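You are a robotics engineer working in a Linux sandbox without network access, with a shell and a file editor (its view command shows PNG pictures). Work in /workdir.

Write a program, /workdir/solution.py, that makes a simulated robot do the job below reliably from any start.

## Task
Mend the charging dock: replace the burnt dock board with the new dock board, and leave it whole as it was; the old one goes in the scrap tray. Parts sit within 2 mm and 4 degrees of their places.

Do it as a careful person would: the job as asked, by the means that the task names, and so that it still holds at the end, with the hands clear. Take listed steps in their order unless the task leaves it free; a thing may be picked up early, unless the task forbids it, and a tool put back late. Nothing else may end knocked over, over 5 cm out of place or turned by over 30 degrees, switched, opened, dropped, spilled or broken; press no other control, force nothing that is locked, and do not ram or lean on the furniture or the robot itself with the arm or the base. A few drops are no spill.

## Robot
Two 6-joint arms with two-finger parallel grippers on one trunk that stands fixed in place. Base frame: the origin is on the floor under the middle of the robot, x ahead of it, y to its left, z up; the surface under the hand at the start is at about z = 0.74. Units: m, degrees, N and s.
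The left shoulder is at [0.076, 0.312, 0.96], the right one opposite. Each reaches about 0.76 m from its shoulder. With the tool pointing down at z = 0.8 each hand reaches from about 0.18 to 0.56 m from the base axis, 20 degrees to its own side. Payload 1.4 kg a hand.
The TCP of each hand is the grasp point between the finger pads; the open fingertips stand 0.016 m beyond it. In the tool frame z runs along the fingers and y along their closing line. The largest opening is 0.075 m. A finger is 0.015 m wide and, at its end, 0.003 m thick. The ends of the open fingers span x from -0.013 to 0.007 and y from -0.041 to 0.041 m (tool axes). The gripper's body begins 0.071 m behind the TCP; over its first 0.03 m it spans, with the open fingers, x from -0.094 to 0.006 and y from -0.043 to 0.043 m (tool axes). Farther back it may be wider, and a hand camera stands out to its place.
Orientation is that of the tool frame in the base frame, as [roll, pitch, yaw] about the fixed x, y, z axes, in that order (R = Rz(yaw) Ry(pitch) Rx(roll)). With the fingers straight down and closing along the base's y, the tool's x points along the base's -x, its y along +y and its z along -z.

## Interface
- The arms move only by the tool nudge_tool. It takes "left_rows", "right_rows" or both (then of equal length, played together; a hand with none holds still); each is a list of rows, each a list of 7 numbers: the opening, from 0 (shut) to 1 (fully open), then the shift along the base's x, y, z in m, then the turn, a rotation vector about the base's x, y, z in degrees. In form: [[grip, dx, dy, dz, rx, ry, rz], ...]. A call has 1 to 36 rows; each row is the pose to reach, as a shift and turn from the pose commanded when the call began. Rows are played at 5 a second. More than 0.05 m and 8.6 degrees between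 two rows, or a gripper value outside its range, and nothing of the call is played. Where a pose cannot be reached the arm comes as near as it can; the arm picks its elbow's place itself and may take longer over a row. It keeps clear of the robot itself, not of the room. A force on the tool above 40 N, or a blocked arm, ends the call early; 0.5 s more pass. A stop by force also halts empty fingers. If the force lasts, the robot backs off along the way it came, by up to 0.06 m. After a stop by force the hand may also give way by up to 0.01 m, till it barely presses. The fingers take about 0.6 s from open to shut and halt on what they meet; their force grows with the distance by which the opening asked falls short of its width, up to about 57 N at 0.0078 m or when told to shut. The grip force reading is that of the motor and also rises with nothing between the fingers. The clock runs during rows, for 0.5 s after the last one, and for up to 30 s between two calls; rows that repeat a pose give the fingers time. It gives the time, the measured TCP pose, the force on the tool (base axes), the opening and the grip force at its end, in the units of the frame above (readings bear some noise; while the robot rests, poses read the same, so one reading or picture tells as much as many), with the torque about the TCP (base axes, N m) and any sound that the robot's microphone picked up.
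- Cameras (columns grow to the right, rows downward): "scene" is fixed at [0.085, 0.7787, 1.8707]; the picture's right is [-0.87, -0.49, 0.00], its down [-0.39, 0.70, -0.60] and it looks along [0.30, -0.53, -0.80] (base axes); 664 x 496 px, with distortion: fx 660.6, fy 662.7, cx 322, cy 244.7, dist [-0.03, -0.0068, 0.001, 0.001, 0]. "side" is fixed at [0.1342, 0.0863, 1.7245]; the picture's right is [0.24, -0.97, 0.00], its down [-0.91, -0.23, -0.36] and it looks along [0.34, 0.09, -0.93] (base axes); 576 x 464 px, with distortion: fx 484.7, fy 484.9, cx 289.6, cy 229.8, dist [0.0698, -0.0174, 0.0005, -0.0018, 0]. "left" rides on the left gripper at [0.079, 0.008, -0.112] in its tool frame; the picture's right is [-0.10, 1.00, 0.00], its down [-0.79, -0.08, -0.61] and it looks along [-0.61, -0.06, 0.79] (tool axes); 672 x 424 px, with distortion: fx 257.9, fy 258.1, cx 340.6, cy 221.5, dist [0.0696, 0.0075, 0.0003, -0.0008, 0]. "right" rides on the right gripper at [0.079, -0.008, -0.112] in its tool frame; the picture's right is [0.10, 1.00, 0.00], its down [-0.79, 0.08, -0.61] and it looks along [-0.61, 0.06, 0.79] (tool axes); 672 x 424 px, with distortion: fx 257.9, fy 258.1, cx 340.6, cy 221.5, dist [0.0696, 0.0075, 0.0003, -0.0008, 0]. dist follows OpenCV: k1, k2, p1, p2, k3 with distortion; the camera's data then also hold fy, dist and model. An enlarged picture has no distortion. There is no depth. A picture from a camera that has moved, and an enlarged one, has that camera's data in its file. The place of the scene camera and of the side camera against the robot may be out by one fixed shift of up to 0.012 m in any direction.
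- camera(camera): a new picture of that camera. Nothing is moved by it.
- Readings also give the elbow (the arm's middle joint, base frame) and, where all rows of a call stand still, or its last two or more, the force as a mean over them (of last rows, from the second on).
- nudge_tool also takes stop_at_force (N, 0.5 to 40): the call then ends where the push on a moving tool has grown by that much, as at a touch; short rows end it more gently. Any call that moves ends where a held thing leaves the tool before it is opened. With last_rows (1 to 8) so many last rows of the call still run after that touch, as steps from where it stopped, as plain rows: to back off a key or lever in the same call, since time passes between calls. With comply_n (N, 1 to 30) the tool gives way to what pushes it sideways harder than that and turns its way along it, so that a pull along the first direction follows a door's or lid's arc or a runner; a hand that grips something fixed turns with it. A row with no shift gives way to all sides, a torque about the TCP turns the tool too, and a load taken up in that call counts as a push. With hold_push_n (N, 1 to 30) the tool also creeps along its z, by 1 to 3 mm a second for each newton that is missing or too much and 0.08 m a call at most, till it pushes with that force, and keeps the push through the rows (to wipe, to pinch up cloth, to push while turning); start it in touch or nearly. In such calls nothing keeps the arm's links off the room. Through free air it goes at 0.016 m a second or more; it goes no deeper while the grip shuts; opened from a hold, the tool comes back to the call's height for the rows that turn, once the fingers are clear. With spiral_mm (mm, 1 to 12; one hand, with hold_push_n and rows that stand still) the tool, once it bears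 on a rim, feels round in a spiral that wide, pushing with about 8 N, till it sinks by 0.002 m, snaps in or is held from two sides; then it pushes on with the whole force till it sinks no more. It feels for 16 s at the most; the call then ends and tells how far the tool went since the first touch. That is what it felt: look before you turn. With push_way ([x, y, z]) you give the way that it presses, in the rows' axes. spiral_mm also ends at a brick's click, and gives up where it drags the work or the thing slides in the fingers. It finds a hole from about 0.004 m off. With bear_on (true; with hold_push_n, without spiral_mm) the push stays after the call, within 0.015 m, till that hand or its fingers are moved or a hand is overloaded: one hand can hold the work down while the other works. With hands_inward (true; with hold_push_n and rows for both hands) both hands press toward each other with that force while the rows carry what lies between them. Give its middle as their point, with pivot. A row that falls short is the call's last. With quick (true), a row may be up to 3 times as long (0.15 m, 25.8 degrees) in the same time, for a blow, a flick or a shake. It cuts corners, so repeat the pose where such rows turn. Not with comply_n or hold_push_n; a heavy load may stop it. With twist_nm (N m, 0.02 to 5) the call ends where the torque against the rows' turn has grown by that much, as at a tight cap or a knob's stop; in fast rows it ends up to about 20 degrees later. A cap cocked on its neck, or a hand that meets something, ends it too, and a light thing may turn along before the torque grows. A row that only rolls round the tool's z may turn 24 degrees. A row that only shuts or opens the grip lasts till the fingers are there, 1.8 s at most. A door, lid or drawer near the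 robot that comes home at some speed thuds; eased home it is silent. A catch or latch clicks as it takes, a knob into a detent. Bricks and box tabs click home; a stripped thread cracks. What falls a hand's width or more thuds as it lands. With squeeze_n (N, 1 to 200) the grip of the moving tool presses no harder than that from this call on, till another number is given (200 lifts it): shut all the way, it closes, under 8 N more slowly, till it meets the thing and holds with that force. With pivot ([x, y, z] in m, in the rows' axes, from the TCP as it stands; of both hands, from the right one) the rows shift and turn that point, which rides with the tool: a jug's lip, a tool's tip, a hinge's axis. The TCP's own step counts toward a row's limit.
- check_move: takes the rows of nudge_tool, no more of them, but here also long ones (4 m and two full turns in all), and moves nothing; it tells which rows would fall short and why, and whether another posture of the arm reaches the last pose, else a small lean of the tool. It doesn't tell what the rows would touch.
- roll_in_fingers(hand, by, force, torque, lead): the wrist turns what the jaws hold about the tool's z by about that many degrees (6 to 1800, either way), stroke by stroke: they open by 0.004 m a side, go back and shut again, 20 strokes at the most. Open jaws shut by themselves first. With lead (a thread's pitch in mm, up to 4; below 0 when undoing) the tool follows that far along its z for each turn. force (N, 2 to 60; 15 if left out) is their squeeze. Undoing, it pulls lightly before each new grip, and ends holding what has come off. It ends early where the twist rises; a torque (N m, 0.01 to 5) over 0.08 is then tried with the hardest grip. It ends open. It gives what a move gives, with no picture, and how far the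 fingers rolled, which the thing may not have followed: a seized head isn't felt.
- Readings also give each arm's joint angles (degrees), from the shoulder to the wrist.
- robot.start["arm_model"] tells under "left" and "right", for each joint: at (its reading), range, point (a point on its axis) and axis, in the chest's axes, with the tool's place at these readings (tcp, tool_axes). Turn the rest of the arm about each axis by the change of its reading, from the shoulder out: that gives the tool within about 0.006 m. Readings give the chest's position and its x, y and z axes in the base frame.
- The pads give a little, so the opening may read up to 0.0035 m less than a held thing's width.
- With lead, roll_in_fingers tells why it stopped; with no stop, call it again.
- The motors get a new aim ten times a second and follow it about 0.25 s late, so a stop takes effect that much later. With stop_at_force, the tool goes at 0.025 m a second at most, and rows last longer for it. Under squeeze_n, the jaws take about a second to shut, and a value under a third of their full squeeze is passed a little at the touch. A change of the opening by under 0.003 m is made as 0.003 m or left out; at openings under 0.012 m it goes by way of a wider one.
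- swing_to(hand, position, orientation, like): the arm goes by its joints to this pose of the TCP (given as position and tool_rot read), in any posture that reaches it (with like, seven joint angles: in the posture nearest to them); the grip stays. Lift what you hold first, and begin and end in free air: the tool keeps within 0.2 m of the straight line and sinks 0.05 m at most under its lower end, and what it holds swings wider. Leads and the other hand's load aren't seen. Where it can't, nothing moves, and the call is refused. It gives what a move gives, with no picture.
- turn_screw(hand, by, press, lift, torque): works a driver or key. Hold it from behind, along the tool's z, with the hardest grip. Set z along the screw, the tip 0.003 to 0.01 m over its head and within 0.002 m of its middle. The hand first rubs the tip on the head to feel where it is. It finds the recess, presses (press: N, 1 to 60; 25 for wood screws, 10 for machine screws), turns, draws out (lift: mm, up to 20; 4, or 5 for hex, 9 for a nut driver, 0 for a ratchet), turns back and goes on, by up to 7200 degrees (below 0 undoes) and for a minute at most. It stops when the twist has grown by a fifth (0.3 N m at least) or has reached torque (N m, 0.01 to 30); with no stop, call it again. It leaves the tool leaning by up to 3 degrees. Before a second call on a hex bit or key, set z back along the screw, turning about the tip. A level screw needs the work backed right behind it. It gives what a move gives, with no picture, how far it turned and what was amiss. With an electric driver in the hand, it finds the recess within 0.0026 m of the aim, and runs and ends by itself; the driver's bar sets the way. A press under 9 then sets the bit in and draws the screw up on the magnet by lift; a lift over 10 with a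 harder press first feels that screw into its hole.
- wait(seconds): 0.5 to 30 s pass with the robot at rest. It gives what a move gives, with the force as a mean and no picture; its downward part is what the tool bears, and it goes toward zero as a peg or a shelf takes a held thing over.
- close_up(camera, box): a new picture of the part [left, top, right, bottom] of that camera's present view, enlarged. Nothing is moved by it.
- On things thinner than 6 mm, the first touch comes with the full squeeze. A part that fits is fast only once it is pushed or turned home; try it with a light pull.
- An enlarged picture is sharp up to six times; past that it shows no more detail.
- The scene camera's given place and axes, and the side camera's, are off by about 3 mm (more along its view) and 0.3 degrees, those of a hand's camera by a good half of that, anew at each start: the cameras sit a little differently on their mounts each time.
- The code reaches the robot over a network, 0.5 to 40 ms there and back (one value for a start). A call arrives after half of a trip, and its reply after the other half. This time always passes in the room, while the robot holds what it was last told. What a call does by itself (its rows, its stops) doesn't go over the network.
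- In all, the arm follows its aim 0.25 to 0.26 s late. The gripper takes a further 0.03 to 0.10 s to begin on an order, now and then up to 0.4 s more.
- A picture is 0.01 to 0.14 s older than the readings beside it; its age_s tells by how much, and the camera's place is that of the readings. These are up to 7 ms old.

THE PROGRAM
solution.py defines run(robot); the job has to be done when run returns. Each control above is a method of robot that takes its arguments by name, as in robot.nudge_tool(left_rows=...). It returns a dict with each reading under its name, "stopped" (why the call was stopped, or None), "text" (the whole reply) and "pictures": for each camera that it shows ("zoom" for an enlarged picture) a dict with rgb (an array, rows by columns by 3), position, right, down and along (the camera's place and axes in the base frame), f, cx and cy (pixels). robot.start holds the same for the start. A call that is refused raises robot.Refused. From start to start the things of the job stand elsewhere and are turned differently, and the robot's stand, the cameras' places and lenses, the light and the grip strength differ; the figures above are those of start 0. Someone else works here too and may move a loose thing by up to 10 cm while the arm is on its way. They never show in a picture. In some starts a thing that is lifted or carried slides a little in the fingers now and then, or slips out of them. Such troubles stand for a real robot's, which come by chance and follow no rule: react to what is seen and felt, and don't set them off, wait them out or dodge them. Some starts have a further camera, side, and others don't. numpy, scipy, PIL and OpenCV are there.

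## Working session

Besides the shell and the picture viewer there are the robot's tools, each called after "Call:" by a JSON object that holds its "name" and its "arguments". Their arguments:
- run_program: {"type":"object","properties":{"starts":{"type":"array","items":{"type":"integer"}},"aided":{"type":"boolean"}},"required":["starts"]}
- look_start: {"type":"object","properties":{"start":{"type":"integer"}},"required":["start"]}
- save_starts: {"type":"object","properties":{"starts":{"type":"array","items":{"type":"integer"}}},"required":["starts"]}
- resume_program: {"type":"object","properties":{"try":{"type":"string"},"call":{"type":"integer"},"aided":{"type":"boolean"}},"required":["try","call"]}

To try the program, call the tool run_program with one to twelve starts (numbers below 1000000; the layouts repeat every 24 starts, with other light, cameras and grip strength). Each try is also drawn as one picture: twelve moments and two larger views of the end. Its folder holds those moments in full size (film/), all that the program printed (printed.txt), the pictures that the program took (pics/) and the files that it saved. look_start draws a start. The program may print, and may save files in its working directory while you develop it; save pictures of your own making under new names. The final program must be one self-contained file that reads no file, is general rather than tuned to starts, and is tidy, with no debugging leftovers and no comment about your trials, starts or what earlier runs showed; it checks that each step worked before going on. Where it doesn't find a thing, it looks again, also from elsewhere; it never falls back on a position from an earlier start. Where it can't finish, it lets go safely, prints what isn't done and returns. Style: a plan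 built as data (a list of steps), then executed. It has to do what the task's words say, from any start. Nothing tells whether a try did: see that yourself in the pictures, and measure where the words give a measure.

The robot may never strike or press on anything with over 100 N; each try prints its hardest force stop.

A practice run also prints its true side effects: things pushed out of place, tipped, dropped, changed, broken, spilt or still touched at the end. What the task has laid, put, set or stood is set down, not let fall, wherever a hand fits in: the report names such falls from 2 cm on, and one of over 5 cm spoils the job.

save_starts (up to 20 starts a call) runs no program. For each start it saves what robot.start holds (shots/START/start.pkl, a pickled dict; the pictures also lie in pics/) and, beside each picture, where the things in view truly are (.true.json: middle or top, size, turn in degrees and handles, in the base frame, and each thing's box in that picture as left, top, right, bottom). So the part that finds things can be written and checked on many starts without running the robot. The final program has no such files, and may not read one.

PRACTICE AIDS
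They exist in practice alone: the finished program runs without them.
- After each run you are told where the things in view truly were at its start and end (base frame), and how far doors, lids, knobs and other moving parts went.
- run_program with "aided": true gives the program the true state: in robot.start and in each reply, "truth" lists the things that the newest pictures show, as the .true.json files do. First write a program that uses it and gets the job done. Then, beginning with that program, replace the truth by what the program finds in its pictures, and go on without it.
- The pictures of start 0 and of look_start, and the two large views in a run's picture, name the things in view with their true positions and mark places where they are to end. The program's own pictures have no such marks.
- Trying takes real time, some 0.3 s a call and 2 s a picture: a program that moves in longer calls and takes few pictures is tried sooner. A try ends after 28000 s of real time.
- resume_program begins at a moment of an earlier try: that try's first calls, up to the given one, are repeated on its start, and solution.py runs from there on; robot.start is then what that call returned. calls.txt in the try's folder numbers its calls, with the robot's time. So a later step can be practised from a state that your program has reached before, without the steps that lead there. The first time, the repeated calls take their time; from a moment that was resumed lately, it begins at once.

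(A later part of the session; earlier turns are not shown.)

```bash
cd /workdir && cat src/p5_plan.py
```

```text
# ---------------------------------------------------------------- choosing grips, places and routes

RISE = 38 * MM
TIPS = cuboid((-4.5, 7), (0,), (16,)) * MM
BEAM = np.array([(-0.08, -0.45, TABLE), (0.165, 0.45, 0.86)])
BENCH = ((0.2, 0.8), (-0.45, 0.55))
Grip = namedtuple('Grip', 'hand pose width opening squeeze tilt cost')
Pull = namedtuple('Pull', 'grip helper path cost')

# Where a thing is held (mm): y of the pads, height of the tips, closing direction (degrees), width, opening; and a cost.
TOWER = [(-4, 11, 90, 16, 32, 0), (-4, 11, 0, 10, 26, 0)]
BACK_REST = [(9.4, 36, 90, 55.6, 75, 0), (9.4, 41, 0, 10.2, 28, 2)]
TILTS = (-12, 0, 8, 16, 24, 32, 39, 45)
HOLDS = {'new board': (TOWER, TILTS, 35), 'burnt board': (TOWER, TILTS, 35), 'cover': (BACK_REST, TILTS, 200),
         'weight': ([(0, 2.2, 0, 42, 60, 0)], TILTS[:4], 200)}


@lru_cache(None)
def grips(name):
    """All the ways to hold a thing. The whole dock is held by its cover."""
    if name == 'base':
        return [grip._replace(pose=shift(z=SEATS['cover']) @ grip.pose) for grip in grips('cover')]
    holds, tilts, squeeze = HOLDS[name]
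    found = []
    for hand, (y, height, way, width, opening, cost), flip, tilt in itertools.product(HANDS, holds, (0, 180), tilts):
        R = turn(Z, (way + flip) * DEG) @ DOWN @ turn(Y, -tilt * DEG)
        p = (np.array([0, y, 0]) - R @ (1, 0, 10)) * MM
        p[2] = height * MM - (TIPS @ R[2]).min()
        found.append(Grip(hand, pose(R, p), width * MM, opening * MM, squeeze, tilt, cost + 0.04 * abs(tilt)))
    return found


@lru_cache(None)
def pulls():
    """Ways, in the dock's frame, for one hand to hold the cover while the other bears on the plug from the front."""
    found = []
    for grip in grips('base'):
        if grip.cost > 0.5 or grip.pose[1, 0] > -0.5:
            continue
        helper = HANDS[grip.hand == 'left']
        holder = cKDTree(apply(grip.pose, hand_cloud(grip.hand, 55)))
        for side, lean, roll in itertools.product((-120, -105, -90, -75, -60), (35, 42, 50), (75, 90, 105, 120, 135, 150)):
            for sign in (-1, 1):
                R = turn(Z, (side + 180) * DEG) @ turn(Y, -lean * DEG) @ turn(Z, sign * roll * DEG) @ DOWN
                tips = cuboid((-3, 6), (-2.5, 2.5), (16,)) @ R.T
                lowest = tips[tips[:, 2] < tips[:, 2].min() + 1.5].mean(0)
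                back = -22 * R[:, 2]
                ways = [back + (0, -45, 5), back + (0, -15, 0), back, 0.3 * back + (0, 0, 2), np.zeros(3)]
                path = pose(R, (np.array(ways) + (0, -2, 33) - lowest) * MM)
                P = apply(path[2:], hand_cloud(helper, 0))
                gap = min(holder.query(P)[0].min(), 3 * model('cover').distance(P - Z * SEATS['cover']).min())
                if gap > 6 * MM:
                    cost = grip.cost + 0.25 * max(0, 14 - gap / MM) + 0.04 * (lean - 35) + 0.02 * abs(side + 90)
                    found.append(Pull(grip, helper, path, cost))
    return found


def cheapest(estimates, exact, most=150):
    """The option of least exact cost, as (cost, index, detail); an estimate never exceeds the exact cost."""
    best = (np.inf, None, None)
    for i in np.argsort(estimates)[:most]:
        if estimates[i] >= best[0]:
            break
        costs = exact(i)
        if costs.min() < best[0]:
            best = (costs.min(), i, costs.argmin())
    return best


def cramped(room):
    """The cost of coming within so many degrees of a joint's limit."""
    return np.where(room > 4, 0.1 * np.maximum(20 - room, 0), np.inf)


def crowded(gap):
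    return np.where(gap > 6 * MM, 0.2 * np.maximum(30 - gap / MM, 0), np.inf)


def remoteness(poses, T):
    return 7 * norm(poses[:, :3, 3] - T[:3, 3]) + 0.6 * np.abs(wrap(heading(poses) - heading(T)))


def refined(arm, keys, step, most_turn=5 * DEG):
    """Joint angles through these key ones, in small steps."""
    T = arm.forward(keys)
    moves = between(T[:-1], T[1:])
    need = np.max([norm(moves[:, :3]) / step, norm(moves[:, 3:]) / most_turn, np.abs(np.diff(keys, axis=0)).max(1) / most_turn], 0)
    marks = np.r_[0, np.cumsum(need + 1e-6)]
    at = np.linspace(0, marks[-1], math.ceil(marks[-1]) + 1)
    return np.stack([np.interp(at, marks, joint) for joint in keys.T], 1)


class Planner:
    CELL = 0.005

    def __init__(self, world):
        self.world = world
        self.cells = np.stack(np.meshgrid(*(np.arange(low, high, self.CELL) for low, high in BENCH), [TABLE], indexing='ij'), -1)[:, :, 0]
        self.foreign = np.zeros(self.cells.shape[:2], bool)

    def room(self, hand, T):
        arm = self.world.arms[hand]
        q, room = arm.solve(T)
        return np.minimum(room, arm.room(q - self.world.value[hand]))

    def posture(self, hand, T):
        """True joint angles for a pose, kept within the limits."""
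        arm = self.world.arms[hand]
        low, high = arm.limits.T + self.world.value[hand]
        return np.clip(arm.solve(T)[0], low + 2 * DEG, high - 2 * DEG)

    def body(self, hand, q=None, opening=None):
        """Points and radii of a hand and its arm: as it stands with its load, or empty with these joints and opening."""
        world, load = self.world, []
        q = world.joints[hand] + world.value[hand] if q is None else q
        if opening is None:
            opening = world.opening[hand]
            load = [apply(inv(world.at(hand)) @ world.at(name), model(name).cloud) for name in world.within(hand)]
        cloud = np.vstack([hand_cloud(hand, 5 * round(opening / MM / 5))] + load)
        centres, radii = world.arms[hand].balls(q)
        P = np.concatenate([apply(world.arms[hand].forward(q), cloud), centres[..., 5:, :]], -2)
        return P, np.r_[np.zeros(len(cloud)), radii[5:]]

    def gaps(self, body, skip=(), other=None, floor=20 * MM):
        """For each posture of a body, its least distance from the things, the room and another body."""
        P, radii = body
        gap = np.minimum(P[..., 2] - TABLE + floor, norm(np.maximum(np.maximum(BEAM[0] - P, P - BEAM[1]), 0)))
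        for name in self.world.things():
            if name not in skip:
                gap = np.minimum(gap, model(name).distance(apply(inv(self.world.at(name)), P), 0.04 + 0.04 * (name == 'leaflet')))
        if other:
            Q, sizes = other
            gap = np.minimum(gap, cKDTree(Q[sizes == 0]).query(P, distance_upper_bound=0.08)[0])
            for centre, size in zip(Q[sizes > 0], sizes[sizes > 0]):
                gap = np.minimum(gap, norm(P - centre) - size + 10 * MM)
        return (gap - radii).min(-1)

    def route(self, hand, goal):
        """True joint angles along a free way to a pose: up, across and down, and low if a thing is carried."""
        world, arm = self.world, self.world.arms[hand]
        start, end = world.joints[hand] + world.value[hand], self.posture(hand, goal)
        A, M, B = arm.forward(np.array([start, (start + end) / 2, end]))
        across, load = unit(np.cross(Z, B[:3, 3] - A[:3, 3])), world.within(hand)
        options = []
        for level, side in itertools.product((0, 0.07, 0.09, 0.11, 0.13, 0.16, 0.2, 0.25), np.arange(-4, 5) * 0.045):
            a, b = (shift(z=max(TABLE + level - T[2, 3], 0)) @ T for T in (A, B))
            vias = np.array([a, pose(M[:3, :3], (a[:3, 3] + b[:3, 3]) / 2 + side * across), b])
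            length = norm(np.diff([T[:3, 3] for T in (A, *vias, B)], axis=0)).sum()
            options.append((length + 3 * level * bool(load), vias))
        other, best = self.body(HANDS[hand == 'left']), (np.inf, None, None)
        for cost, vias in sorted(options, key=lambda option: option[0]):
            if cost < best[0]:
                path = refined(arm, np.vstack([start, self.posture(hand, vias), end]), 0.02)
                gap = self.gaps(self.body(hand, path), load, other, 5 * MM)
                way = np.r_[0, np.cumsum(norm(np.diff(arm.forward(path)[:, :3, 3], axis=0)))]
                need = np.minimum(25 * MM, np.minimum(gap[0] + 0.3 * way, gap[-1] + 0.3 * (way[-1] - way)))
                lack = max((need - gap).max() - 2 * MM, 0)
                best = min(best, (cost + 80 * lack, lack, path), key=lambda option: option[0])
        if best[1] > 14 * MM:
            raise Mishap(f'the {hand} hand has no free way')
        return best[2][1:]

    def reach_costs(self, ways, poses):
        """What it costs the arms to hold a thing at each pose in each way, and a little above."""
        costs = np.zeros((len(poses), len(ways)))
        for i, grip in enumerate(ways):
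            T = poses @ grip.pose
            costs[:, i] = cramped(np.minimum(self.room(grip.hand, T), self.room(grip.hand, shift(z=RISE) @ T)))
        return costs

    def with_crowding(self, costs, ways, place, skip):
        """Add to the ways' costs what it costs to get the hand in among the other things."""
        costs = costs.copy()
        for i in np.flatnonzero(np.isfinite(costs)):
            hand = ways[i].hand
            costs[i] += crowded(self.gaps(self.body(hand, self.posture(hand, place @ ways[i].pose), ways[i].opening), skip))
        return costs

    def free_spots(self, name, area=((0.26, 0.6), (-0.25, 0.5)), yaws=np.arange(12) * math.pi / 6):
        """Poses on the table where the thing has room, and what each costs for being near other things."""
        def cell(P):
            index = ((P[..., :2] - self.cells[0, 0, :2]) / self.CELL).round().astype(int)
            return tuple(np.moveaxis(np.clip(index, 0, np.array(self.foreign.shape) - 1), -1, 0))

        world, taken = self.world, self.foreign.astype(np.uint8)
        for other in set(world.things()) - set(world.within(name)):
            outline = np.stack(cell(apply(world.at(other), model(other).corners))[::-1], 1)
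            cv2.fillConvexPoly(taken, cv2.convexHull(outline.astype(np.int32)), 1)
        distance = cv2.distanceTransform(1 - taken, cv2.DIST_L2, 5) * self.CELL
        x, y, yaw = (a.ravel() for a in np.meshgrid(*(np.arange(low, high, 0.02) for low, high in area), yaws))
        poses = flat(x, y, yaw)
        gap = distance[cell(apply(poses, sparse(model(name).cloud * (1, 1, 0), 0.015)))].min(1)
        return poses[gap > 0.02], 70 * np.maximum(0.08 - gap[gap > 0.02], 0)

    def leg(self, name, goals, prices, seat=None):
        """How to move a thing towards the best goal: a grip, and that goal's index or else a place on the way."""
        world = self.world
        here, ways, own = world.at(name), list(grips(name)), world.within(name)
        skip_here, skip_there = (own + world.within('base') * (parent == 'base') for parent in (world.parent[name], seat))
        if world.parent[name] in HANDS:
            hand = world.parent[name]
            nearest = min((g for g in ways if g.hand == hand), key=lambda g: norm(between(g.pose, inv(world.value[name]))))
            ways.append(nearest._replace(pose=inv(world.value[name])))
            first = np.r_[np.full(len(ways) - 1, np.inf), 0]
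        else:
            first = self.with_crowding(self.reach_costs(ways, here[None])[0], ways, here, skip_here)
        if not np.isfinite(first).any():
            raise Mishap(f'no hand can get at the {name}')
        own_cost, tilt = np.array([(grip.cost, grip.tilt) for grip in ways]).T
        strain = 0.012 * tilt ** 2
        first += own_cost + strain * (world.parent[name] == 'base')
        last = self.reach_costs(ways, goals) + prices[:, None] + strain * (seat == 'base')
        direct, goal, way = cheapest((first + last).min(1), lambda i: self.with_crowding(first + last[i], ways, goals[i], skip_there))
        relay = 5.0
        if direct < first.min() + last.min() + relay:
            return ways[way], goal, goals[goal]
        last = own_cost + np.min([self.with_crowding(last[i], ways, goals[i], skip_there) for i in np.argsort(last.min(1))[:12]], 0)
        spots, fees = self.free_spots(name)
        target = goals[np.argmin(prices), :3, 3]
        fees = 0.5 * fees + 3 * (norm(spots[:, :3, 3] - here[:3, 3]) + 2 * norm(spots[:, :3, 3] - target))
        between_costs, far = self.reach_costs(ways, spots), 40.0

        def by_way_of(i):
            costs = self.with_crowding(between_costs[i] + np.where(np.isfinite(np.minimum(first, last)), 0, np.inf), ways, spots[i], own)
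            return first + costs + fees[i] + min((costs + last).min(), far)

        estimates = (first + between_costs).min(1) + fees + np.minimum((between_costs + last).min(1), far)
        total, spot, first_way = cheapest(estimates, by_way_of, 80)
        if direct <= total + relay and goal is not None:
            return ways[way], goal, goals[goal]
        if spot is None:
            raise Mishap(f'there is no place to take the {name} to')
        return ways[first_way], None, spots[spot]

    def pull_estimates(self, docks):
        """What each way to pull the cover costs the arms at each pose of the dock."""
        ways, held = pulls(), {}
        costs = np.zeros((len(docks), len(ways)))
        for i, way in enumerate(ways):
            key = way.grip.hand, way.grip.tilt
            if key not in held:
                held[key] = self.reach_costs([way.grip], docks)[:, 0]
            costs[:, i] = way.cost + held[key] + cramped(self.room(way.helper, docks[:, None] @ way.path[::2]).min(1) - 3)
        return costs

    def best_pull(self, dock, estimates, most=12):
        """The cost and the way of the best pull at a pose of the dock."""
        def exact(i):
            way, skip = pulls()[i], self.world.within('base')
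            holder = self.body(way.grip.hand, self.posture(way.grip.hand, dock @ way.grip.pose), way.grip.opening)
            helper = self.body(way.helper, self.posture(way.helper, dock @ way.path[::2]), 0.0)
            arms = self.gaps((helper[0][:, helper[1] > 0], helper[1][helper[1] > 0]), skip, holder).min()
            links = self.gaps((holder[0][holder[1] > 0], holder[1][holder[1] > 0]), skip, (helper[0][-1], helper[1]))
            return estimates[i] + crowded(np.array([self.gaps(holder, skip), self.gaps(helper, skip).min(), arms, links])).sum(keepdims=True)

        cost, i, _ = cheapest(estimates, exact, most)
        return cost, None if i is None else pulls()[i]

    def work_places(self):
        """Poses of the dock where the cover can be pulled and each part seated, with their costs; the present one first."""
        here = self.world.at('base')
        docks, prices = self.free_spots('base', ((0.36, 0.49), (-0.1, 0.24)), np.radians(np.arange(-130, -49, 10)))
        docks = np.concatenate([here[None], docks])
        prices = np.r_[0, 0.5 * prices] + remoteness(docks, here)
        for part in ('new board', 'weight', 'cover'):
            strain = [grip.cost + 0.012 * grip.tilt ** 2 for grip in grips(part)]
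            prices += (self.reach_costs(grips(part), docks @ shift(z=SEATS[part])) + strain).min(1)
        estimates = self.pull_estimates(docks)
        order = np.r_[0, 1 + np.argsort((prices + estimates.min(1))[1:])]
        keep, costs = [], []
        for i in order[:150]:
            if len(keep) < 25 or min(costs) > prices[i] + estimates[i].min():
                keep.append(i)
                costs.append(prices[i] + self.best_pull(docks[i], estimates[i], 6)[0])
        return docks[keep], np.array(costs)
```

```bash
cd /workdir && cat src/p6_rig.py
```

```text
# ---------------------------------------------------------------- moving and looking

ROUGH = ('leaflet', 'stamp', 'rest', 'tray')
PARK = {hand: pose(turn(Z, -25 * DEG * side) @ DOWN, (0.25, 0.33 * side, 0.97)) for hand, side in zip(HANDS, (1, -1))}
LOOKOUTS = [{hand: pose(turn(Z, yaw * DEG * side) @ turn(Y, -lean * DEG) @ DOWN, (x, y * side, 0.95))
             for hand, side in zip(HANDS, (1, -1))}
            for x, y, yaw, lean in ((0.4, 0.2, -20, 5), (0.42, 0.33, 10, 10), (0.36, 0.14, -50, 0))]


class Rig:
    """The robot as it moves and looks, keeping the world's model up to date."""
    PLAY = np.radians([0.14, 0.33, 0.24, 0.21, 0.22, 0.17])

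    def __init__(self, robot):
        self.robot, self.world = robot, World(robot.start)
        self.planner = Planner(self.world)
        self.lenses = {name: Picture(robot.start['pictures'][name]) for name in self.world.cameras}
        self.tables = {name: picture.table for name, picture in self.lenses.items()}
        self.readings, self.heard = robot.start, ''
        self.grip = {hand: min(self.world.opening[hand] / OPEN, 1.0) for hand in HANDS}
        self.load = dict.fromkeys(HANDS, 0.0)
        self.lead, self.sag, self.slack = ({hand: np.zeros(6) for hand in HANDS} for _ in range(3))

    def note(self, reply):
        if 'left_position' in reply:
            self.readings = reply
            self.world.read(reply)
        self.heard += ' '.join(line for line in reply.get('text', '').splitlines() if 'heard' in line)
        return reply

    def drive(self, paths, push=None, step=0.02, **options):
        """Move hands through true joint angles. The aim leads the soft joints by their friction, load and push (N, down).

        Without a push, the hand is taken to be in free air, and what it falls short by is learnt.
        """
        world, aims, sides = self.world, {}, {}
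        before = dict(world.joints)
        for hand, path in paths.items():
            arm, path = world.arms[hand], np.vstack([before[hand], path - world.value[hand]])
            side = [self.slack[hand]]
            for change in np.diff(path, axis=0):
                side.append(np.clip(side[-1] + change / (0.12 * DEG), -1, 1))
            force = Z * (self.load[hand] - (push or {}).get(hand, 0))
            keys = path + arm.give(path, force) + self.sag[hand] + self.PLAY * side
            keys[0] = before[hand] + self.lead[hand]
            aims[hand], sides[hand] = refined(arm, keys, step, min(5, 300 * step) * DEG), side[-1]
        count = max(map(len, aims.values()))
        for first in range(0, count - 1, 24):
            rows = {}
            for hand, aim in aims.items():
                T = world.arms[hand].forward(aim[np.minimum(np.arange(first, min(first + 25, count)), len(aim) - 1)])
                turns = rotvec(T[1:, :3, :3] @ T[0, :3, :3].T) / DEG
                rows[hand + '_rows'] = np.c_[np.full(len(turns), self.grip[hand]), T[1:, :3, 3] - T[0, :3, 3], turns].tolist()
            reply = self.note(self.robot.nudge_tool(**rows, **options))
            if reply['stopped']:
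                break
        for hand, aim in aims.items():
            arm, q = world.arms[hand], world.joints[hand]
            self.lead[hand], self.slack[hand] = aim[-1] - q, sides[hand]
            spare = self.lead[hand] - arm.give(q, Z * self.load[hand]) - self.sag[hand]
            if reply['stopped'] or 'out of reach' in reply['text']:
                self.lead[hand] = self.lead[hand] - spare
            elif push is None:
                moved = np.abs(q - before[hand]) > 0.2 * DEG
                self.slack[hand] = np.where(moved, sides[hand], np.clip(spare / self.PLAY, -1, 1))
                self.sag[hand] = np.clip(self.sag[hand] + 0.6 * (spare - self.PLAY * self.slack[hand]), -2.5 * DEG, 2.5 * DEG)
        if reply['stopped']:
            raise Mishap(f"a move was stopped ({reply['stopped']})")

    def line(self, hand, goal, count=3):
        here = self.world.at(hand)
        return self.planner.posture(hand, here @ twist(np.arange(1, count + 1)[:, None] / count * between(here, goal)))

    def settle(self, hand, goal, tolerance=1.2 * MM, tries=3, step=0.008):
        """Go straight to a near pose, and correct till the hand is there."""
        for _ in range(tries):
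            self.drive({hand: self.line(hand, goal)}, step=step)
            error = between(self.world.at(hand), goal)
            if norm(error[:3]) < tolerance and norm(error[3:]) < tolerance / 0.08:
                break

    def bear(self, pushes, goals=None):
        """Let hands push down (N; up if below 0) from the height they have; at these poses, or where they are."""
        paths = {}
        for hand in pushes:
            T = np.array(goals[hand] if goals else self.world.at(hand))
            T[2, 3] = self.world.at(hand)[2, 3]
            paths[hand] = self.planner.posture(hand, T[None])
        self.drive(paths, pushes, step=0.006)

    def travel(self, hand, goal):
        self.drive({hand: self.planner.route(hand, goal)}, step=0.02 if self.world.within(hand) else 0.03)

    def fingers(self, hand, opening, squeeze=200):
        self.grip[hand] = opening / OPEN
        self.note(self.robot.nudge_tool(**{hand + '_rows': [[self.grip[hand], 0, 0, 0, 0, 0, 0]] * 3}, squeeze_n=squeeze))

    def park(self, hand, goal=None):
        goal = PARK[hand] if goal is None else goal
        if norm(between(self.world.at(hand), goal)) > 0.12 or norm(between(self.world.at(hand), goal)[:3]) > 0.03:
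            self.travel(hand, goal)

    def picture(self, camera, points=None):
        """A new picture with the robot masked; enlarged, if points (in the camera's frame) are to fill it."""
        if points is None:
            reply = self.robot.camera(camera=camera)
        else:
            lens = self.lenses[camera]
            uv = np.clip(lens.project(points), 0, lens.size)
            half = lens.size * np.clip(0.55 * (np.ptp(uv, axis=0) / lens.size).max(), 0.08, 0.5)
            middle = np.clip((uv.min(0) + uv.max(0)) / 2, half, lens.size - half)
            reply = self.robot.close_up(camera=camera, box=np.r_[middle - half, middle + half].tolist())
        picture = Picture(self.note(reply)['pictures'][camera if points is None else 'zoom'], self.tables[camera])
        self.world.mask_robot(picture, camera)
        return picture

    def enlarge(self, camera, *names):
        points = []
        for name in names:
            T, cov = self.world.expect(camera + ' camera', name)
            steps = 2.5 * np.linalg.cholesky(cov + spread(1, 1)).T
            points.append(apply(T @ twist(np.vstack([steps, -steps])), Figure(self.world.members(name)).corners).reshape(-1, 3))
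        return self.picture(camera, np.vstack(points))

    def accept(self, camera, name, fit):
        """Take a fit into the world's model, if it is good enough."""
        if name in ROUGH:
            good, info = fit.colour > 0.55, np.linalg.inv(spread((4, 4, 8), (6, 6, 4)))
            fit = fit._replace(info=info, pull=np.zeros(6)) if fit.quality < 0.5 else fit
        else:
            good = fit.quality > 0.42 and fit.share > 0.15
        if good:
            floor = spread(1.5, 1.5) if name in ROUGH else spread(0.2, 0.25)
            self.world.measure(camera + ' camera', name, fit.pose, fit.info, fit.pull, floor)
        return good

    def look(self, camera, *names):
        """Measure things that are about where they are believed to be; tell whether all of them were seen."""
        picture, seen = self.enlarge(camera, *names), []
        for name in names:
            fit = locate(picture, self.world.figure(name), *self.world.expect(camera + ' camera', name))
            seen.append(self.accept(camera, name, fit))
        return all(seen)

    def watch(self, camera, *names):
        if not self.look(camera, *names):
            raise Mishap(f"the {' or the '.join(names)} is not seen where it should be")

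    def calibrate(self, hand):
        """Find how the hand's camera sits from where it sees the fingertips."""
        T, cov = self.world.expect(hand + ' camera', hand)
        edges, info = fingertip_shape(self.world.opening[hand]), np.linalg.inv(cov)
        picture = self.picture(hand, apply(T, grown(edges[0], 0.01)))
        picture.mask[1:-1, 1:-1] = 0
        starts = T @ shift(*(2 * MM * np.vstack([np.zeros(3), np.eye(3), -np.eye(3)])).T)
        fit = max((picture.match(edges, start, T, info, (3, 2, 1.4, 1, 0.7, 0.5, 0.3, 0.3)) for start in starts), key=lambda f: f.quality)
        if fit.quality > 0.55:
            self.world.measure(hand + ' camera', hand, fit.pose, fit.info, fit.pull, spread(0.3, 0.3))

    def hide_things(self, picture, camera, names):
        picture = copy.copy(picture)
        picture.mask, view = picture.mask.copy(), inv(self.world.at(camera + ' camera'))
        for name in names:
            for solid in model(name).solids:
                picture.ignore(apply(view @ self.world.at(name), grown(solid.corners, (20 if name == 'leaflet' else 4) * MM)))
        return picture

    def is_gone(self, name, pictures):
        """Whether the pictures show that a thing is not at its believed place."""
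        scores = []
        for camera, picture in pictures.items():
            T, cov = self.world.expect(camera + ' camera', name)
            whole, spots = Figure(self.world.members(name)).spots(eye_of(T), 2000), self.world.figure(name).spots(eye_of(T), 2000)
            if (picture.mask[picture.pixels(picture.project(apply(T, spots[0])))] == 0).sum() > 0.6 * len(whole[0]):
                near, score = colour_fit(picture, self.world.figure(name).spots(eye_of(T)), T, cov + spread(1, 1), 120)
                scores.append(score)
        return max(scores, default=1) < 0.55

    def find(self, name, pictures):
        """Search the wide pictures for a thing, and make sure of it in an enlarged one."""
        world, figure = self.world, Figure(self.world.members(name))
        area, yaws = BENCH, np.arange(16) * math.pi / 8
        if name == 'leaflet':
            area, yaws = ((0.65, 1.0), BENCH[1]), np.radians(np.arange(-120, -59, 10))
        grounds = ('rest', 'tray') if 'board' in name else ()
        others = set(world.things()) - set(world.within(name)) - set(grounds)
        found = [(score - 0.1 * (camera in HANDS), camera, T) for camera, picture in pictures.items()
                 for score, T in sweep(self.hide_things(picture, camera, others), world.at(camera + ' camera'), figure, area, yaws)]
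        before = world.at(name) if world.knows(name) else None
        loose = spread((10, 10, 4), (7, 7, 10)) if grounds else LYING + spread((10, 10, 0), (0, 0, 10))
        for score, camera, T in sorted(found, key=lambda item: -item[0])[:4]:
            if score < 0.42:
                break
            trial = copy.deepcopy(world)
            self.world.put(name, None, T, loose)
            picture, fits = self.enlarge(camera, name), []
            for yaw in (0,) if name in ROUGH else (0, 180) + (45, 90, 135, 225, 270, 315) * bool(grounds):
                world.put(name, None, T @ flat(0, 0, yaw * DEG, 0), loose)
                fit = locate(picture, world.figure(name), *world.expect(camera + ' camera', name))
                kept = 0 if before is None else 0.03 * math.cos(heading(world.at(name)) - heading(before))
                fits.append((fit.quality + 0.5 * fit.colour + kept, fit, world.at(name)))
            _, fit, T = max(fits, key=lambda item: item[0])
            world.put(name, None, T, loose)
            if fit.colour > 0.4 and self.accept(camera, name, fit):
                return True
            world.P, world.value, world.parent = trial.P, trial.value, trial.parent
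        return False

    def survey(self, needed=(), doubted=()):
        """Check where the loose things lie, and search for those that are missing; from elsewhere, too, if they are needed."""
        world = self.world
        pictures = {camera: self.picture(camera) for camera in world.cameras if camera not in HANDS}
        loose = [name for name in DRAWINGS if world.parent.get(name) is None]
        missing = [name for name in loose if name in doubted or not world.knows(name) or self.is_gone(name, pictures)]
        missing = [name for name in missing if not self.find(name, pictures)]
        for lookout in [PARK] + LOOKOUTS:
            if not set(missing) & set(needed):
                break
            for hand in HANDS:
                self.park(hand, None if world.within(hand) else lookout[hand])
            pictures = {camera: self.picture(camera) for camera in world.cameras}
            missing = [name for name in missing if not self.find(name, pictures)]
        self.mark_foreign(pictures)
        return missing

    def mark_foreign(self, pictures):
        """Note the parts of the table that are taken by something unknown."""
        seen = bare = np.zeros_like(self.planner.foreign)
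        for camera in set(pictures) - set(HANDS):
            picture = self.hide_things(pictures[camera], camera, self.world.things())
            at = picture.pixels(picture.project(apply(inv(self.world.at(camera + ' camera')), self.planner.cells)))
            seen, bare = seen | (picture.mask[at] == 0), bare | (picture.likeness((MATERIAL['table'],))[at] > 0.2)
        self.planner.foreign = cv2.morphologyEx((seen & ~bare).astype(np.uint8), cv2.MORPH_OPEN, np.ones((4, 4), np.uint8)) > 0
```

```bash
cd /workdir && cat src/p7_job.py; cat src/devhooks.py 2>/dev/null || cat devhooks.py; cat build.sh
```

```text
# ---------------------------------------------------------------- the job

# Weight (N) of each thing, and how far (mm) above its seat a part begins to fit closely.
WEIGHTS = {'base': 0.5, 'cover': 0.5, 'weight': 2.2, 'new board': 0.1, 'burnt board': 0.1}
ENTRIES = {'new board': 5, 'weight': 15, 'cover': 7}
Step = namedtuple('Step', 'what action thing')


def raised(T, height):
    return shift(z=height) @ T


def tilt_of(T):
    return math.acos(min(T[2, 2], 1))


class Job(Rig):
    """The steps of the job. Each can be begun again from wherever a mishap has left things."""

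    def __init__(self, robot):
        super().__init__(robot)
        for part in ('burnt board', 'weight', 'cover'):
            self.world.put(part, 'base', shift(z=SEATS[part]), spread((0.7, 0.7, 0.2), (0.3, 0.3, 1)))
        self.width, self.latched, self.home = {}, True, None

    # -------- holding

    def holder(self, name):
        return self.world.parent[name] if self.world.parent.get(name) in HANDS else None

    def check_hold(self, hand):
        if self.world.within(hand) and self.world.opening[hand] < self.width[hand] - 4 * MM:
            raise Mishap(f'the {self.world.within(hand)[0]} has slipped out')

    def drive(self, paths, *arguments, **options):
        super().drive(paths, *arguments, **options)
        for hand in paths:
            self.check_hold(hand)

    def top_of(self, name):
        return ['base'] * (self.world.parent[name] == 'base') + [name]

    def grasp(self, name, grip):
        """Bring the open fingers round a thing, looking on the way down, and shut them."""
        world, hand = self.world, grip.hand
        self.park(HANDS[hand == 'left'])
        self.fingers(hand, grip.opening)
        self.travel(hand, raised(world.at(name) @ grip.pose, RISE + 0.02))
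        for height in (RISE, 0.018, 0.0):
            self.watch(hand, *self.top_of(name))
            self.settle(hand, raised(world.at(name) @ grip.pose, height), 1.5 * MM, 2)
        if self.look(hand, name) and norm(between(world.at(hand), world.at(name) @ grip.pose)[:3]) > 1.8 * MM:
            self.settle(hand, world.at(name) @ grip.pose)
        self.fingers(hand, 0.0, grip.squeeze)
        if abs(world.opening[hand] - grip.width + 1 * MM) > 3 * MM:
            raise Mishap(f'the fingers have not got the {name}')
        self.width[hand] = world.opening[hand]
        if world.parent[name] == 'base':
            world.loosen('base', spread((0.7, 0.7, 0), (0, 0, 0.7)))
        world.hang(name, hand, spread(0.8, 1))

    def lift(self, name):
        world, hand = self.world, self.holder(name)
        start = world.at(hand)
        self.load[hand] = sum(WEIGHTS[part] for part in world.within(name))
        for height in (0.01, 0.022, RISE):
            self.settle(hand, raised(start, height), 2 * MM, 2, 0.006)
        world.loosen(name, spread(0.7, 1.5))
        self.watch(hand, name)

    def release(self, name, parent, opening):
        """Let go of a thing that is supported, and take the hand up from it."""
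        world, hand = self.world, self.holder(name)
        self.load[hand] = 0.0
        self.bear({hand: 0})
        world.hang(name, parent, spread((0.8, 0.8, 1.5), 1.5))
        self.fingers(hand, opening)
        self.settle(hand, raised(world.at(hand), RISE), 4 * MM, 2)

    def lower(self, name, goal, depth=4 * MM):
        """Take a held thing down till it is borne by what is under it, near this pose."""
        world, hand = self.world, self.holder(name)
        tool = goal @ inv(world.value[name])
        for extra in (0, 5 * MM, 10 * MM):
            aim = raised(tool, -depth - extra)
            self.drive({hand: self.line(hand, aim)}, {hand: 0}, 0.004)
            if world.at(hand)[2, 3] > aim[2, 3] + 2.2 * MM:
                return
        raise Mishap(f'nothing bears the {name}')

    def set_down(self, name, goal, opening, parent=None):
        """Set a held thing on the table, or on the tray's floor; the goal is given in the parent's frame."""
        world, hand = self.world, self.holder(name)
        self.travel(hand, raised(world.at(parent) @ goal @ inv(world.value[name]), RISE if parent else 0.025))
        world.loosen(name, spread(1, 2))
        self.watch(hand, name, *[parent] * bool(parent))
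        self.settle(hand, raised(world.at(parent) @ goal @ inv(world.value[name]), 6 * MM), 2 * MM, 2)
        self.lower(name, world.at(parent) @ goal)
        self.release(name, parent, opening)
        world.lay(name, (world.at(parent) @ goal)[2, 3])
        self.watch(hand, name)

    def misfit(self, name):
        """How a part lies off its seat, in the base's frame."""
        return between(self.world.at('base') @ shift(z=SEATS[name]), self.world.at(name))

    def insert(self, name, opening):
        """Line a held part up over its seat, lower it, and try again till it goes all the way down."""
        world, hand = self.world, self.holder(name)

        def tool(height):
            return world.at('base') @ shift(z=SEATS[name] + height) @ inv(world.value[name])

        self.travel(hand, tool(RISE))
        world.loosen(name, spread(1, 2))
        for height in (RISE - 0.004, ENTRIES[name] * MM + 0.011):
            self.watch(hand, name, 'base')
            self.settle(hand, tool(height))
        for _ in range(5):
            for _ in range(3):
                self.watch(hand, name, 'base')
                off = self.misfit(name)
                if norm(off[:2]) < 0.7 * MM and norm(off[3:]) < 0.9 * DEG and abs(off[2] - ENTRIES[name] * MM - 0.003) < 0.002:
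                    break
                self.settle(hand, tool(ENTRIES[name] * MM + 0.003), 0.6 * MM, 4)
            self.lower(name, world.at('base') @ shift(z=SEATS[name]))
            self.bear({hand: self.load[hand] + 2})
            world.loosen(name, spread(0.5, 1))
            world.loosen('base', spread((0.7, 0.7, 0), (0, 0, 0.7)))
            self.watch(hand, name, 'base')
            if self.is_seated(name):
                self.release(name, 'base', opening)
                self.watch(hand, 'base', name)
                return
            self.settle(hand, raised(world.at(hand), ENTRIES[name] * MM + 0.004 - self.misfit(name)[2]), 2 * MM, 2)
        raise Mishap(f'the {name} does not go into its seat')

    def is_seated(self, name):
        off = self.misfit(name)
        highest = apply(twist(off), model(name).corners * (1, 1, 0))[:, 2].max()
        return norm(off[:2]) < 2.5 * MM and abs(off[5]) < 4 * DEG and highest < (3.2 if name == 'cover' else 2.2) * MM

    def carry(self, name, goals, parent=None):
        """Take a thing to the best of the goals, with stops on the table if no one grip will do.

        `goals` gives the poses, in the parent's frame, and their costs.
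        """
        world = self.world
        for _ in range(4):
            self.make_sure(name, parent)
            if not self.holder(name):
                self.grasp(name, self.leg(name, goals, parent)[0])
            if not self.load[self.holder(name)]:
                self.lift(name)
            grip, last, place = self.leg(name, goals, parent)
            if last is None:
                self.set_down(name, place, grip.opening)
            elif parent == 'base':
                return self.insert(name, grip.opening)
            else:
                return self.set_down(name, inv(world.at(parent)) @ place, grip.opening, parent)
        raise Mishap(f'the {name} has not got to its place')

    def leg(self, name, goals, parent):
        poses, prices = goals()
        if not np.isfinite(prices).any():
            raise Mishap(f'there is no room for the {name}')
        return self.planner.leg(name, self.world.at(parent) @ poses, prices, parent)

    def make_sure(self, *names, doubted=()):
        """Look over the table; these things, or what they sit in, must be found."""
        needed = [self.world.chain(name)[-1] if name in self.world.value else name for name in names if name]
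        lost = set(self.survey(needed, doubted)) & set(needed)
        if lost:
            raise Mishap(f"the {' and the '.join(sorted(lost))} cannot be found")

    # -------- steps

    def look_round(self, _):
        self.survey()
        for hand in HANDS:
            self.park(hand)
            for opening in (0.03, 0.065):
                self.fingers(hand, opening)
                self.calibrate(hand)
        self.survey(ROUGH)
        self.make_sure('base', 'new board', 'tray')

    def fetch(self, dock):
        self.make_sure(dock)
        places, costs = self.planner.work_places()
        if costs[0] < min(costs.min() + 4, np.inf) and not self.holder(dock):
            return
        self.home = self.world.at(dock) if self.home is None else self.home
        self.carry(dock, lambda: (places[1:], costs[1:]))

    def unlatch(self, cover):
        """Pull the cover off its catches while the other hand holds the rest of the dock down by its plug."""
        world = self.world
        self.make_sure('base')
        way = self.planner.best_pull(world.at('base'), self.planner.pull_estimates(world.at('base')[None])[0], 40)[1]
        if way is None:
            self.fetch('base')
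            raise Mishap('the dock was out of the reach of both hands')
        hand, helper = way.grip.hand, way.helper
        self.grasp(cover, way.grip._replace(pose=shift(z=-SEATS[cover]) @ way.grip.pose))
        world.hang(cover, 'base', spread(0, 0))
        self.fingers(helper, 0.0)
        self.travel(helper, world.at('base') @ raised(way.path[0], 0.015))
        for goal in way.path[:-1]:
            self.watch(helper, 'base')
            self.settle(helper, world.at('base') @ goal, 1.5 * MM)
        self.watch(helper, 'base')
        self.settle(helper, world.at('base') @ way.path[-2], 1 * MM)
        self.drive({helper: self.line(helper, world.at('base') @ way.path[-1])}, {helper: 2}, 0.004)
        start, self.heard = {name: world.at(name) for name in HANDS}, ''
        world.hang(cover, hand, spread(0.5, 0.5))
        for force in np.arange(3, 32, 1.5):
            self.bear({hand: -force, helper: min(force, 26)}, start)
            if 'pop' in self.heard or world.at(hand)[2, 3] > start[hand][2, 3] + 0.005 + 0.0002 * force:
                break
        self.bear({hand: 0, helper: 0}, start)
        for goal in way.path[-2::-1]:
            self.settle(helper, world.at('base') @ raised(goal, 0.004), 3 * MM, 2)
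        self.park(helper)
        if 'pop' not in self.heard:
            self.release(cover, 'base', way.grip.opening)
            raise Mishap('the cover has not come off')
        self.latched = False
        world.loosen('base', spread((1.5, 1.5, 0), (0, 0, 1.5)))
        self.lift(cover)

    def set_aside(self, name):
        def spots():
            poses, prices = self.planner.free_spots(name)
            return poses, prices + remoteness(poses, self.world.at(name))

        if self.world.parent[name] is not None:
            self.carry(name, spots)

    def scrap(self, name):
        if self.world.parent[name] != 'tray':
            self.carry(name, lambda: (flat(0, 0, np.arange(24) * math.pi / 12, 4 * MM), np.zeros(24)), 'tray')

    def seat(self, name):
        if self.world.parent[name] != 'base' or not self.is_seated(name):
            self.carry(name, lambda: (shift(z=SEATS[name])[None], np.zeros(1)), 'base')
        if not self.is_seated(name):
            raise Mishap(f'the {name} is not in its seat')

    def latch(self, cover):
        """Press the cover home, and try it by lifting the dock a little."""
        world = self.world
        self.seat(cover)
        grip = self.planner.leg(cover, world.at(cover)[None], np.zeros(1), 'base')[0]
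        hand = grip.hand
        self.grasp(cover, grip)
        start, self.heard = {hand: world.at(hand)}, ''
        for force in np.arange(4, 32, 2.5):
            self.bear({hand: force}, start)
            if 'click' in self.heard:
                break
        self.bear({hand: 0}, start)
        self.release(cover, 'base', grip.opening)
        self.watch(hand, 'base', cover)
        if 'click' not in self.heard:
            raise Mishap('the cover has not clicked home')
        self.latched = True

    def put_back(self, dock):
        if self.home is not None:
            self.carry(dock, lambda: (self.home[None], np.zeros(1)))

    def withdraw(self, _):
        for hand in HANDS:
            self.park(hand)

    def recover(self):
        pass


PLAN = [
    Step('look over the table', Job.look_round, None),
    Step('bring the dock within reach of both hands', Job.fetch, 'base'),
    Step('pull the cover off', Job.unlatch, 'cover'),
    Step('set the cover aside', Job.set_aside, 'cover'),
    Step('set the weight aside', Job.set_aside, 'weight'),
    Step('put the burnt board in the scrap tray', Job.scrap, 'burnt board'),
    Step('seat the new board', Job.seat, 'new board'),
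    Step('seat the weight', Job.seat, 'weight'),
    Step('seat the cover', Job.seat, 'cover'),
    Step('press the cover home', Job.latch, 'cover'),
    Step('put the dock back where it stood', Job.put_back, 'base'),
    Step('take the hands clear', Job.withdraw, None),
]


def run(robot):
    job = Job(robot)
    for step in PLAN:
        print('STEP', step.what)
        step.action(job, step.thing)


# ================= development hooks (not part of the final program)
import time, pickle, traceback, os
np.set_printoptions(precision=1, suppress=True, linewidth=220)
_N = {'dock base': ('base', 10.15), 'dock cover': ('cover', 30.85), 'steel weight': ('weight', 4), 'new dock board': ('new board', 14.3),
      'burnt dock board': ('burnt board', 14.3), 'scrap tray': ('tray', 14), 'board rest': ('rest', 7), 'rubber stamp': ('stamp', 39), 'leaflet': ('leaflet', 133)}
_S = dict(calls=0, pics=0, truth={}, pic=None, job=None, t0=time.time(), n=0, log=[])
class _Rec:
    def __init__(s, r): s.r = r; s.start = r.start
    def __getattr__(s, n):
        def f(**k):
            out = getattr(s.r, n)(**k); _S['calls'] += 1
            if out.get('pictures'):
                _S['pics'] += 1; _S['truth'] = {_N[t['name']][0]: t for t in out.get('truth') or [] if t['name'] in _N}; _S['rgb'] = list(out['pictures'].values())[0]['rgb']
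            x = [l for l in out.get('text', '').split('\n') if 'heard' in l or 'reach' in l]
            if x or out.get('stopped'): print('   !!', _S['calls'], n, out.get('stopped'), x)
            return out
        return f
def _wrap(cls, name, show):
    old = getattr(cls, name)
    def new(self, *a, **k):
        out = old(self, *a, **k); show(self, out, *a, **k); return out
    setattr(cls, name, new)
def _P(T): return f'({T[0,3]*1000:.0f},{T[1,3]*1000:.0f},{(T[2,3]-TABLE)*1000:.1f} y{heading(T)/DEG:.1f} t{tilt_of(T)/DEG:.1f})'
_U = np.array([1e3] * 3 + [1 / DEG] * 3)
_loc = locate
def locate(picture, figure, guess, cov):
    fit = _loc(picture, figure, guess, cov); _S['last'] = (picture, figure, guess, cov, fit); return fit
_acc = Rig.accept
def _accept(self, camera, name, fit):
    picture, figure, guess, cov, _ = _S['last']; guess, cov = self.world.expect(camera + ' camera', name); figure = self.world.figure(name)
    good = _acc(self, camera, name, fit); t = _S['truth'].get(name); e = ''
    if t:
        h = [v[1] for v in _N.values() if v[0] == name][0]; T = self.world.at(name)
        e = f"err {(apply(T, np.array([[0, 0, h * MM]]))[0] - t['centre']) * 1000} {wrap(heading(T) - t['yaw'] * DEG) / DEG:.1f} tt{t.get('tilt', 0)}"
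    m = self.misfit(name) * _U if name in SEATS and self.world.knows('base') and norm(self.misfit(name)[:3]) < .05 else ''
    print(f"  see#{_S['pics']} c{_S['calls']} {camera} {name} {'ok' if good else 'NO'} q{fit.quality:.2f} s{fit.share:.2f} c{fit.colour:.2f} inn {between(guess, fit.pose) * _U} sd {np.sqrt(np.diag(cov)) * _U} {_P(self.world.at(name))} {e} {m}")
    im = _S['rgb'][:, :, ::-1].copy(); im[picture.mask > 0] = im[picture.mask > 0] * .75
    for T, c in ((guess, (0, 0, 255)), (fit.pose, (0, 255, 0) if good else (0, 255, 255))):
        for p in picture.project(apply(T, figure.edges(eye_of(T))[0])): cv2.circle(im, tuple(int(v) for v in np.clip(p + .5, -9, 9999)), 0 if c[2] and not c[1] else 1, c, -1)
    cv2.putText(im, f"{_S['pics']} {camera} {name} q{fit.quality:.2f}", (4, 18), 0, .6, (255, 255, 255), 2)
    cv2.imwrite(f"f{_S['pics']:03d}_{name.replace(' ', '')}.jpg", im, [1, 80])
    ok, jpg = cv2.imencode('.png', _S['rgb'])
    _S['log'].append(dict(pic=_S['pics'], camera=camera, name=name, png=jpg, mask=np.packbits(picture.mask), f=picture.f, centre=picture.centre, table=picture.table, guess=guess, cov=cov, fit=fit.pose, good=good, q=fit.quality,
        members=[(n, inv(self.world.at(name)) @ self.world.at(n)) for n in self.world.within(name)], screens=[(n, inv(self.world.at(name)) @ self.world.at(n)) for n in self.world.things() if n not in self.world.within(name)], truth=_S['truth']))
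    return good
Rig.accept = _accept
_wrap(Rig, 'settle', lambda s, o, hand, goal, *a, **k: print(f"  settle c{_S['calls']} {hand} {_P(s.world.at(hand))[:-6]} err {(s.world.at(hand)[:3, 3] - goal[:3, 3]) * 1000} {norm(between(goal, s.world.at(hand))[3:]) / DEG:.1f} F{s.readings[hand + '_wrist_force']} sag{s.sag[hand] / DEG}"))
_wrap(Rig, 'travel', lambda s, o, hand, goal: print(f"  travel c{_S['calls']} {hand} {_P(s.world.at(hand))} err {(s.world.at(hand)[:3, 3] - goal[:3, 3]) * 1000}"))
_wrap(Rig, 'bear', lambda s, o, pushes, *a: print(f"  bear c{_S['calls']}", *[f"{h} {f} F{s.readings[h + '_wrist_force']} {s.world.at(h)[:3, 3] * 1000} w{s.world.opening[h] * 1000:.1f}" for h, f in pushes.items()]))
_wrap(Rig, 'fingers', lambda s, o, hand, *a: print(f"  fingers c{_S['calls']} {hand} {a} -> {s.world.opening[hand] * 1000:.1f} {s.readings[hand + '_grasp_force']}N"))
_wrap(Rig, 'find', lambda s, o, name, p: print(f"  find {name} {o} in {list(p)}"))
_wrap(Rig, 'calibrate', lambda s, o, hand: print(f"  mount {hand} {s.world.value[hand + ' camera'][:3, 3] * 1000} sd {np.sqrt(np.diag(s.world.expect(hand, hand + ' camera')[1])) * _U}"))
_wrap(Job, 'lower', lambda s, o, name, goal, *a: print(f"  lower c{_S['calls']} {name} {between(goal, s.world.at(name)) * _U} F{s.readings[s.holder(name) + '_wrist_force']}"))
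_wrap(Planner, 'leg', lambda s, o, name, *a: print(f"  leg {name} {o[0].hand} tilt {o[0].tilt} w{o[0].width * 1000:.0f} goal {o[1]} {_P(o[2])} t{time.time() - _S['t0']:.0f}"))
_run = run
def run(robot):
    try: _run(_Rec(robot))
    except Exception: traceback.print_exc(file=__import__('sys').stdout)
    print('calls', _S['calls'], 'pics', _S['pics'], 'time', round(time.time() - _S['t0']), 'cpu', round(time.process_time()))
    pickle.dump(_S['log'], open('fits.pkl', 'wb'))
#!/bin/bash
cd /workdir; cat src/p[0-9]*.py > solution.py; [ "$1" = dev ] && cat devhooks.py >> solution.py; python3 -c "import solution" && wc -l solution.py
```

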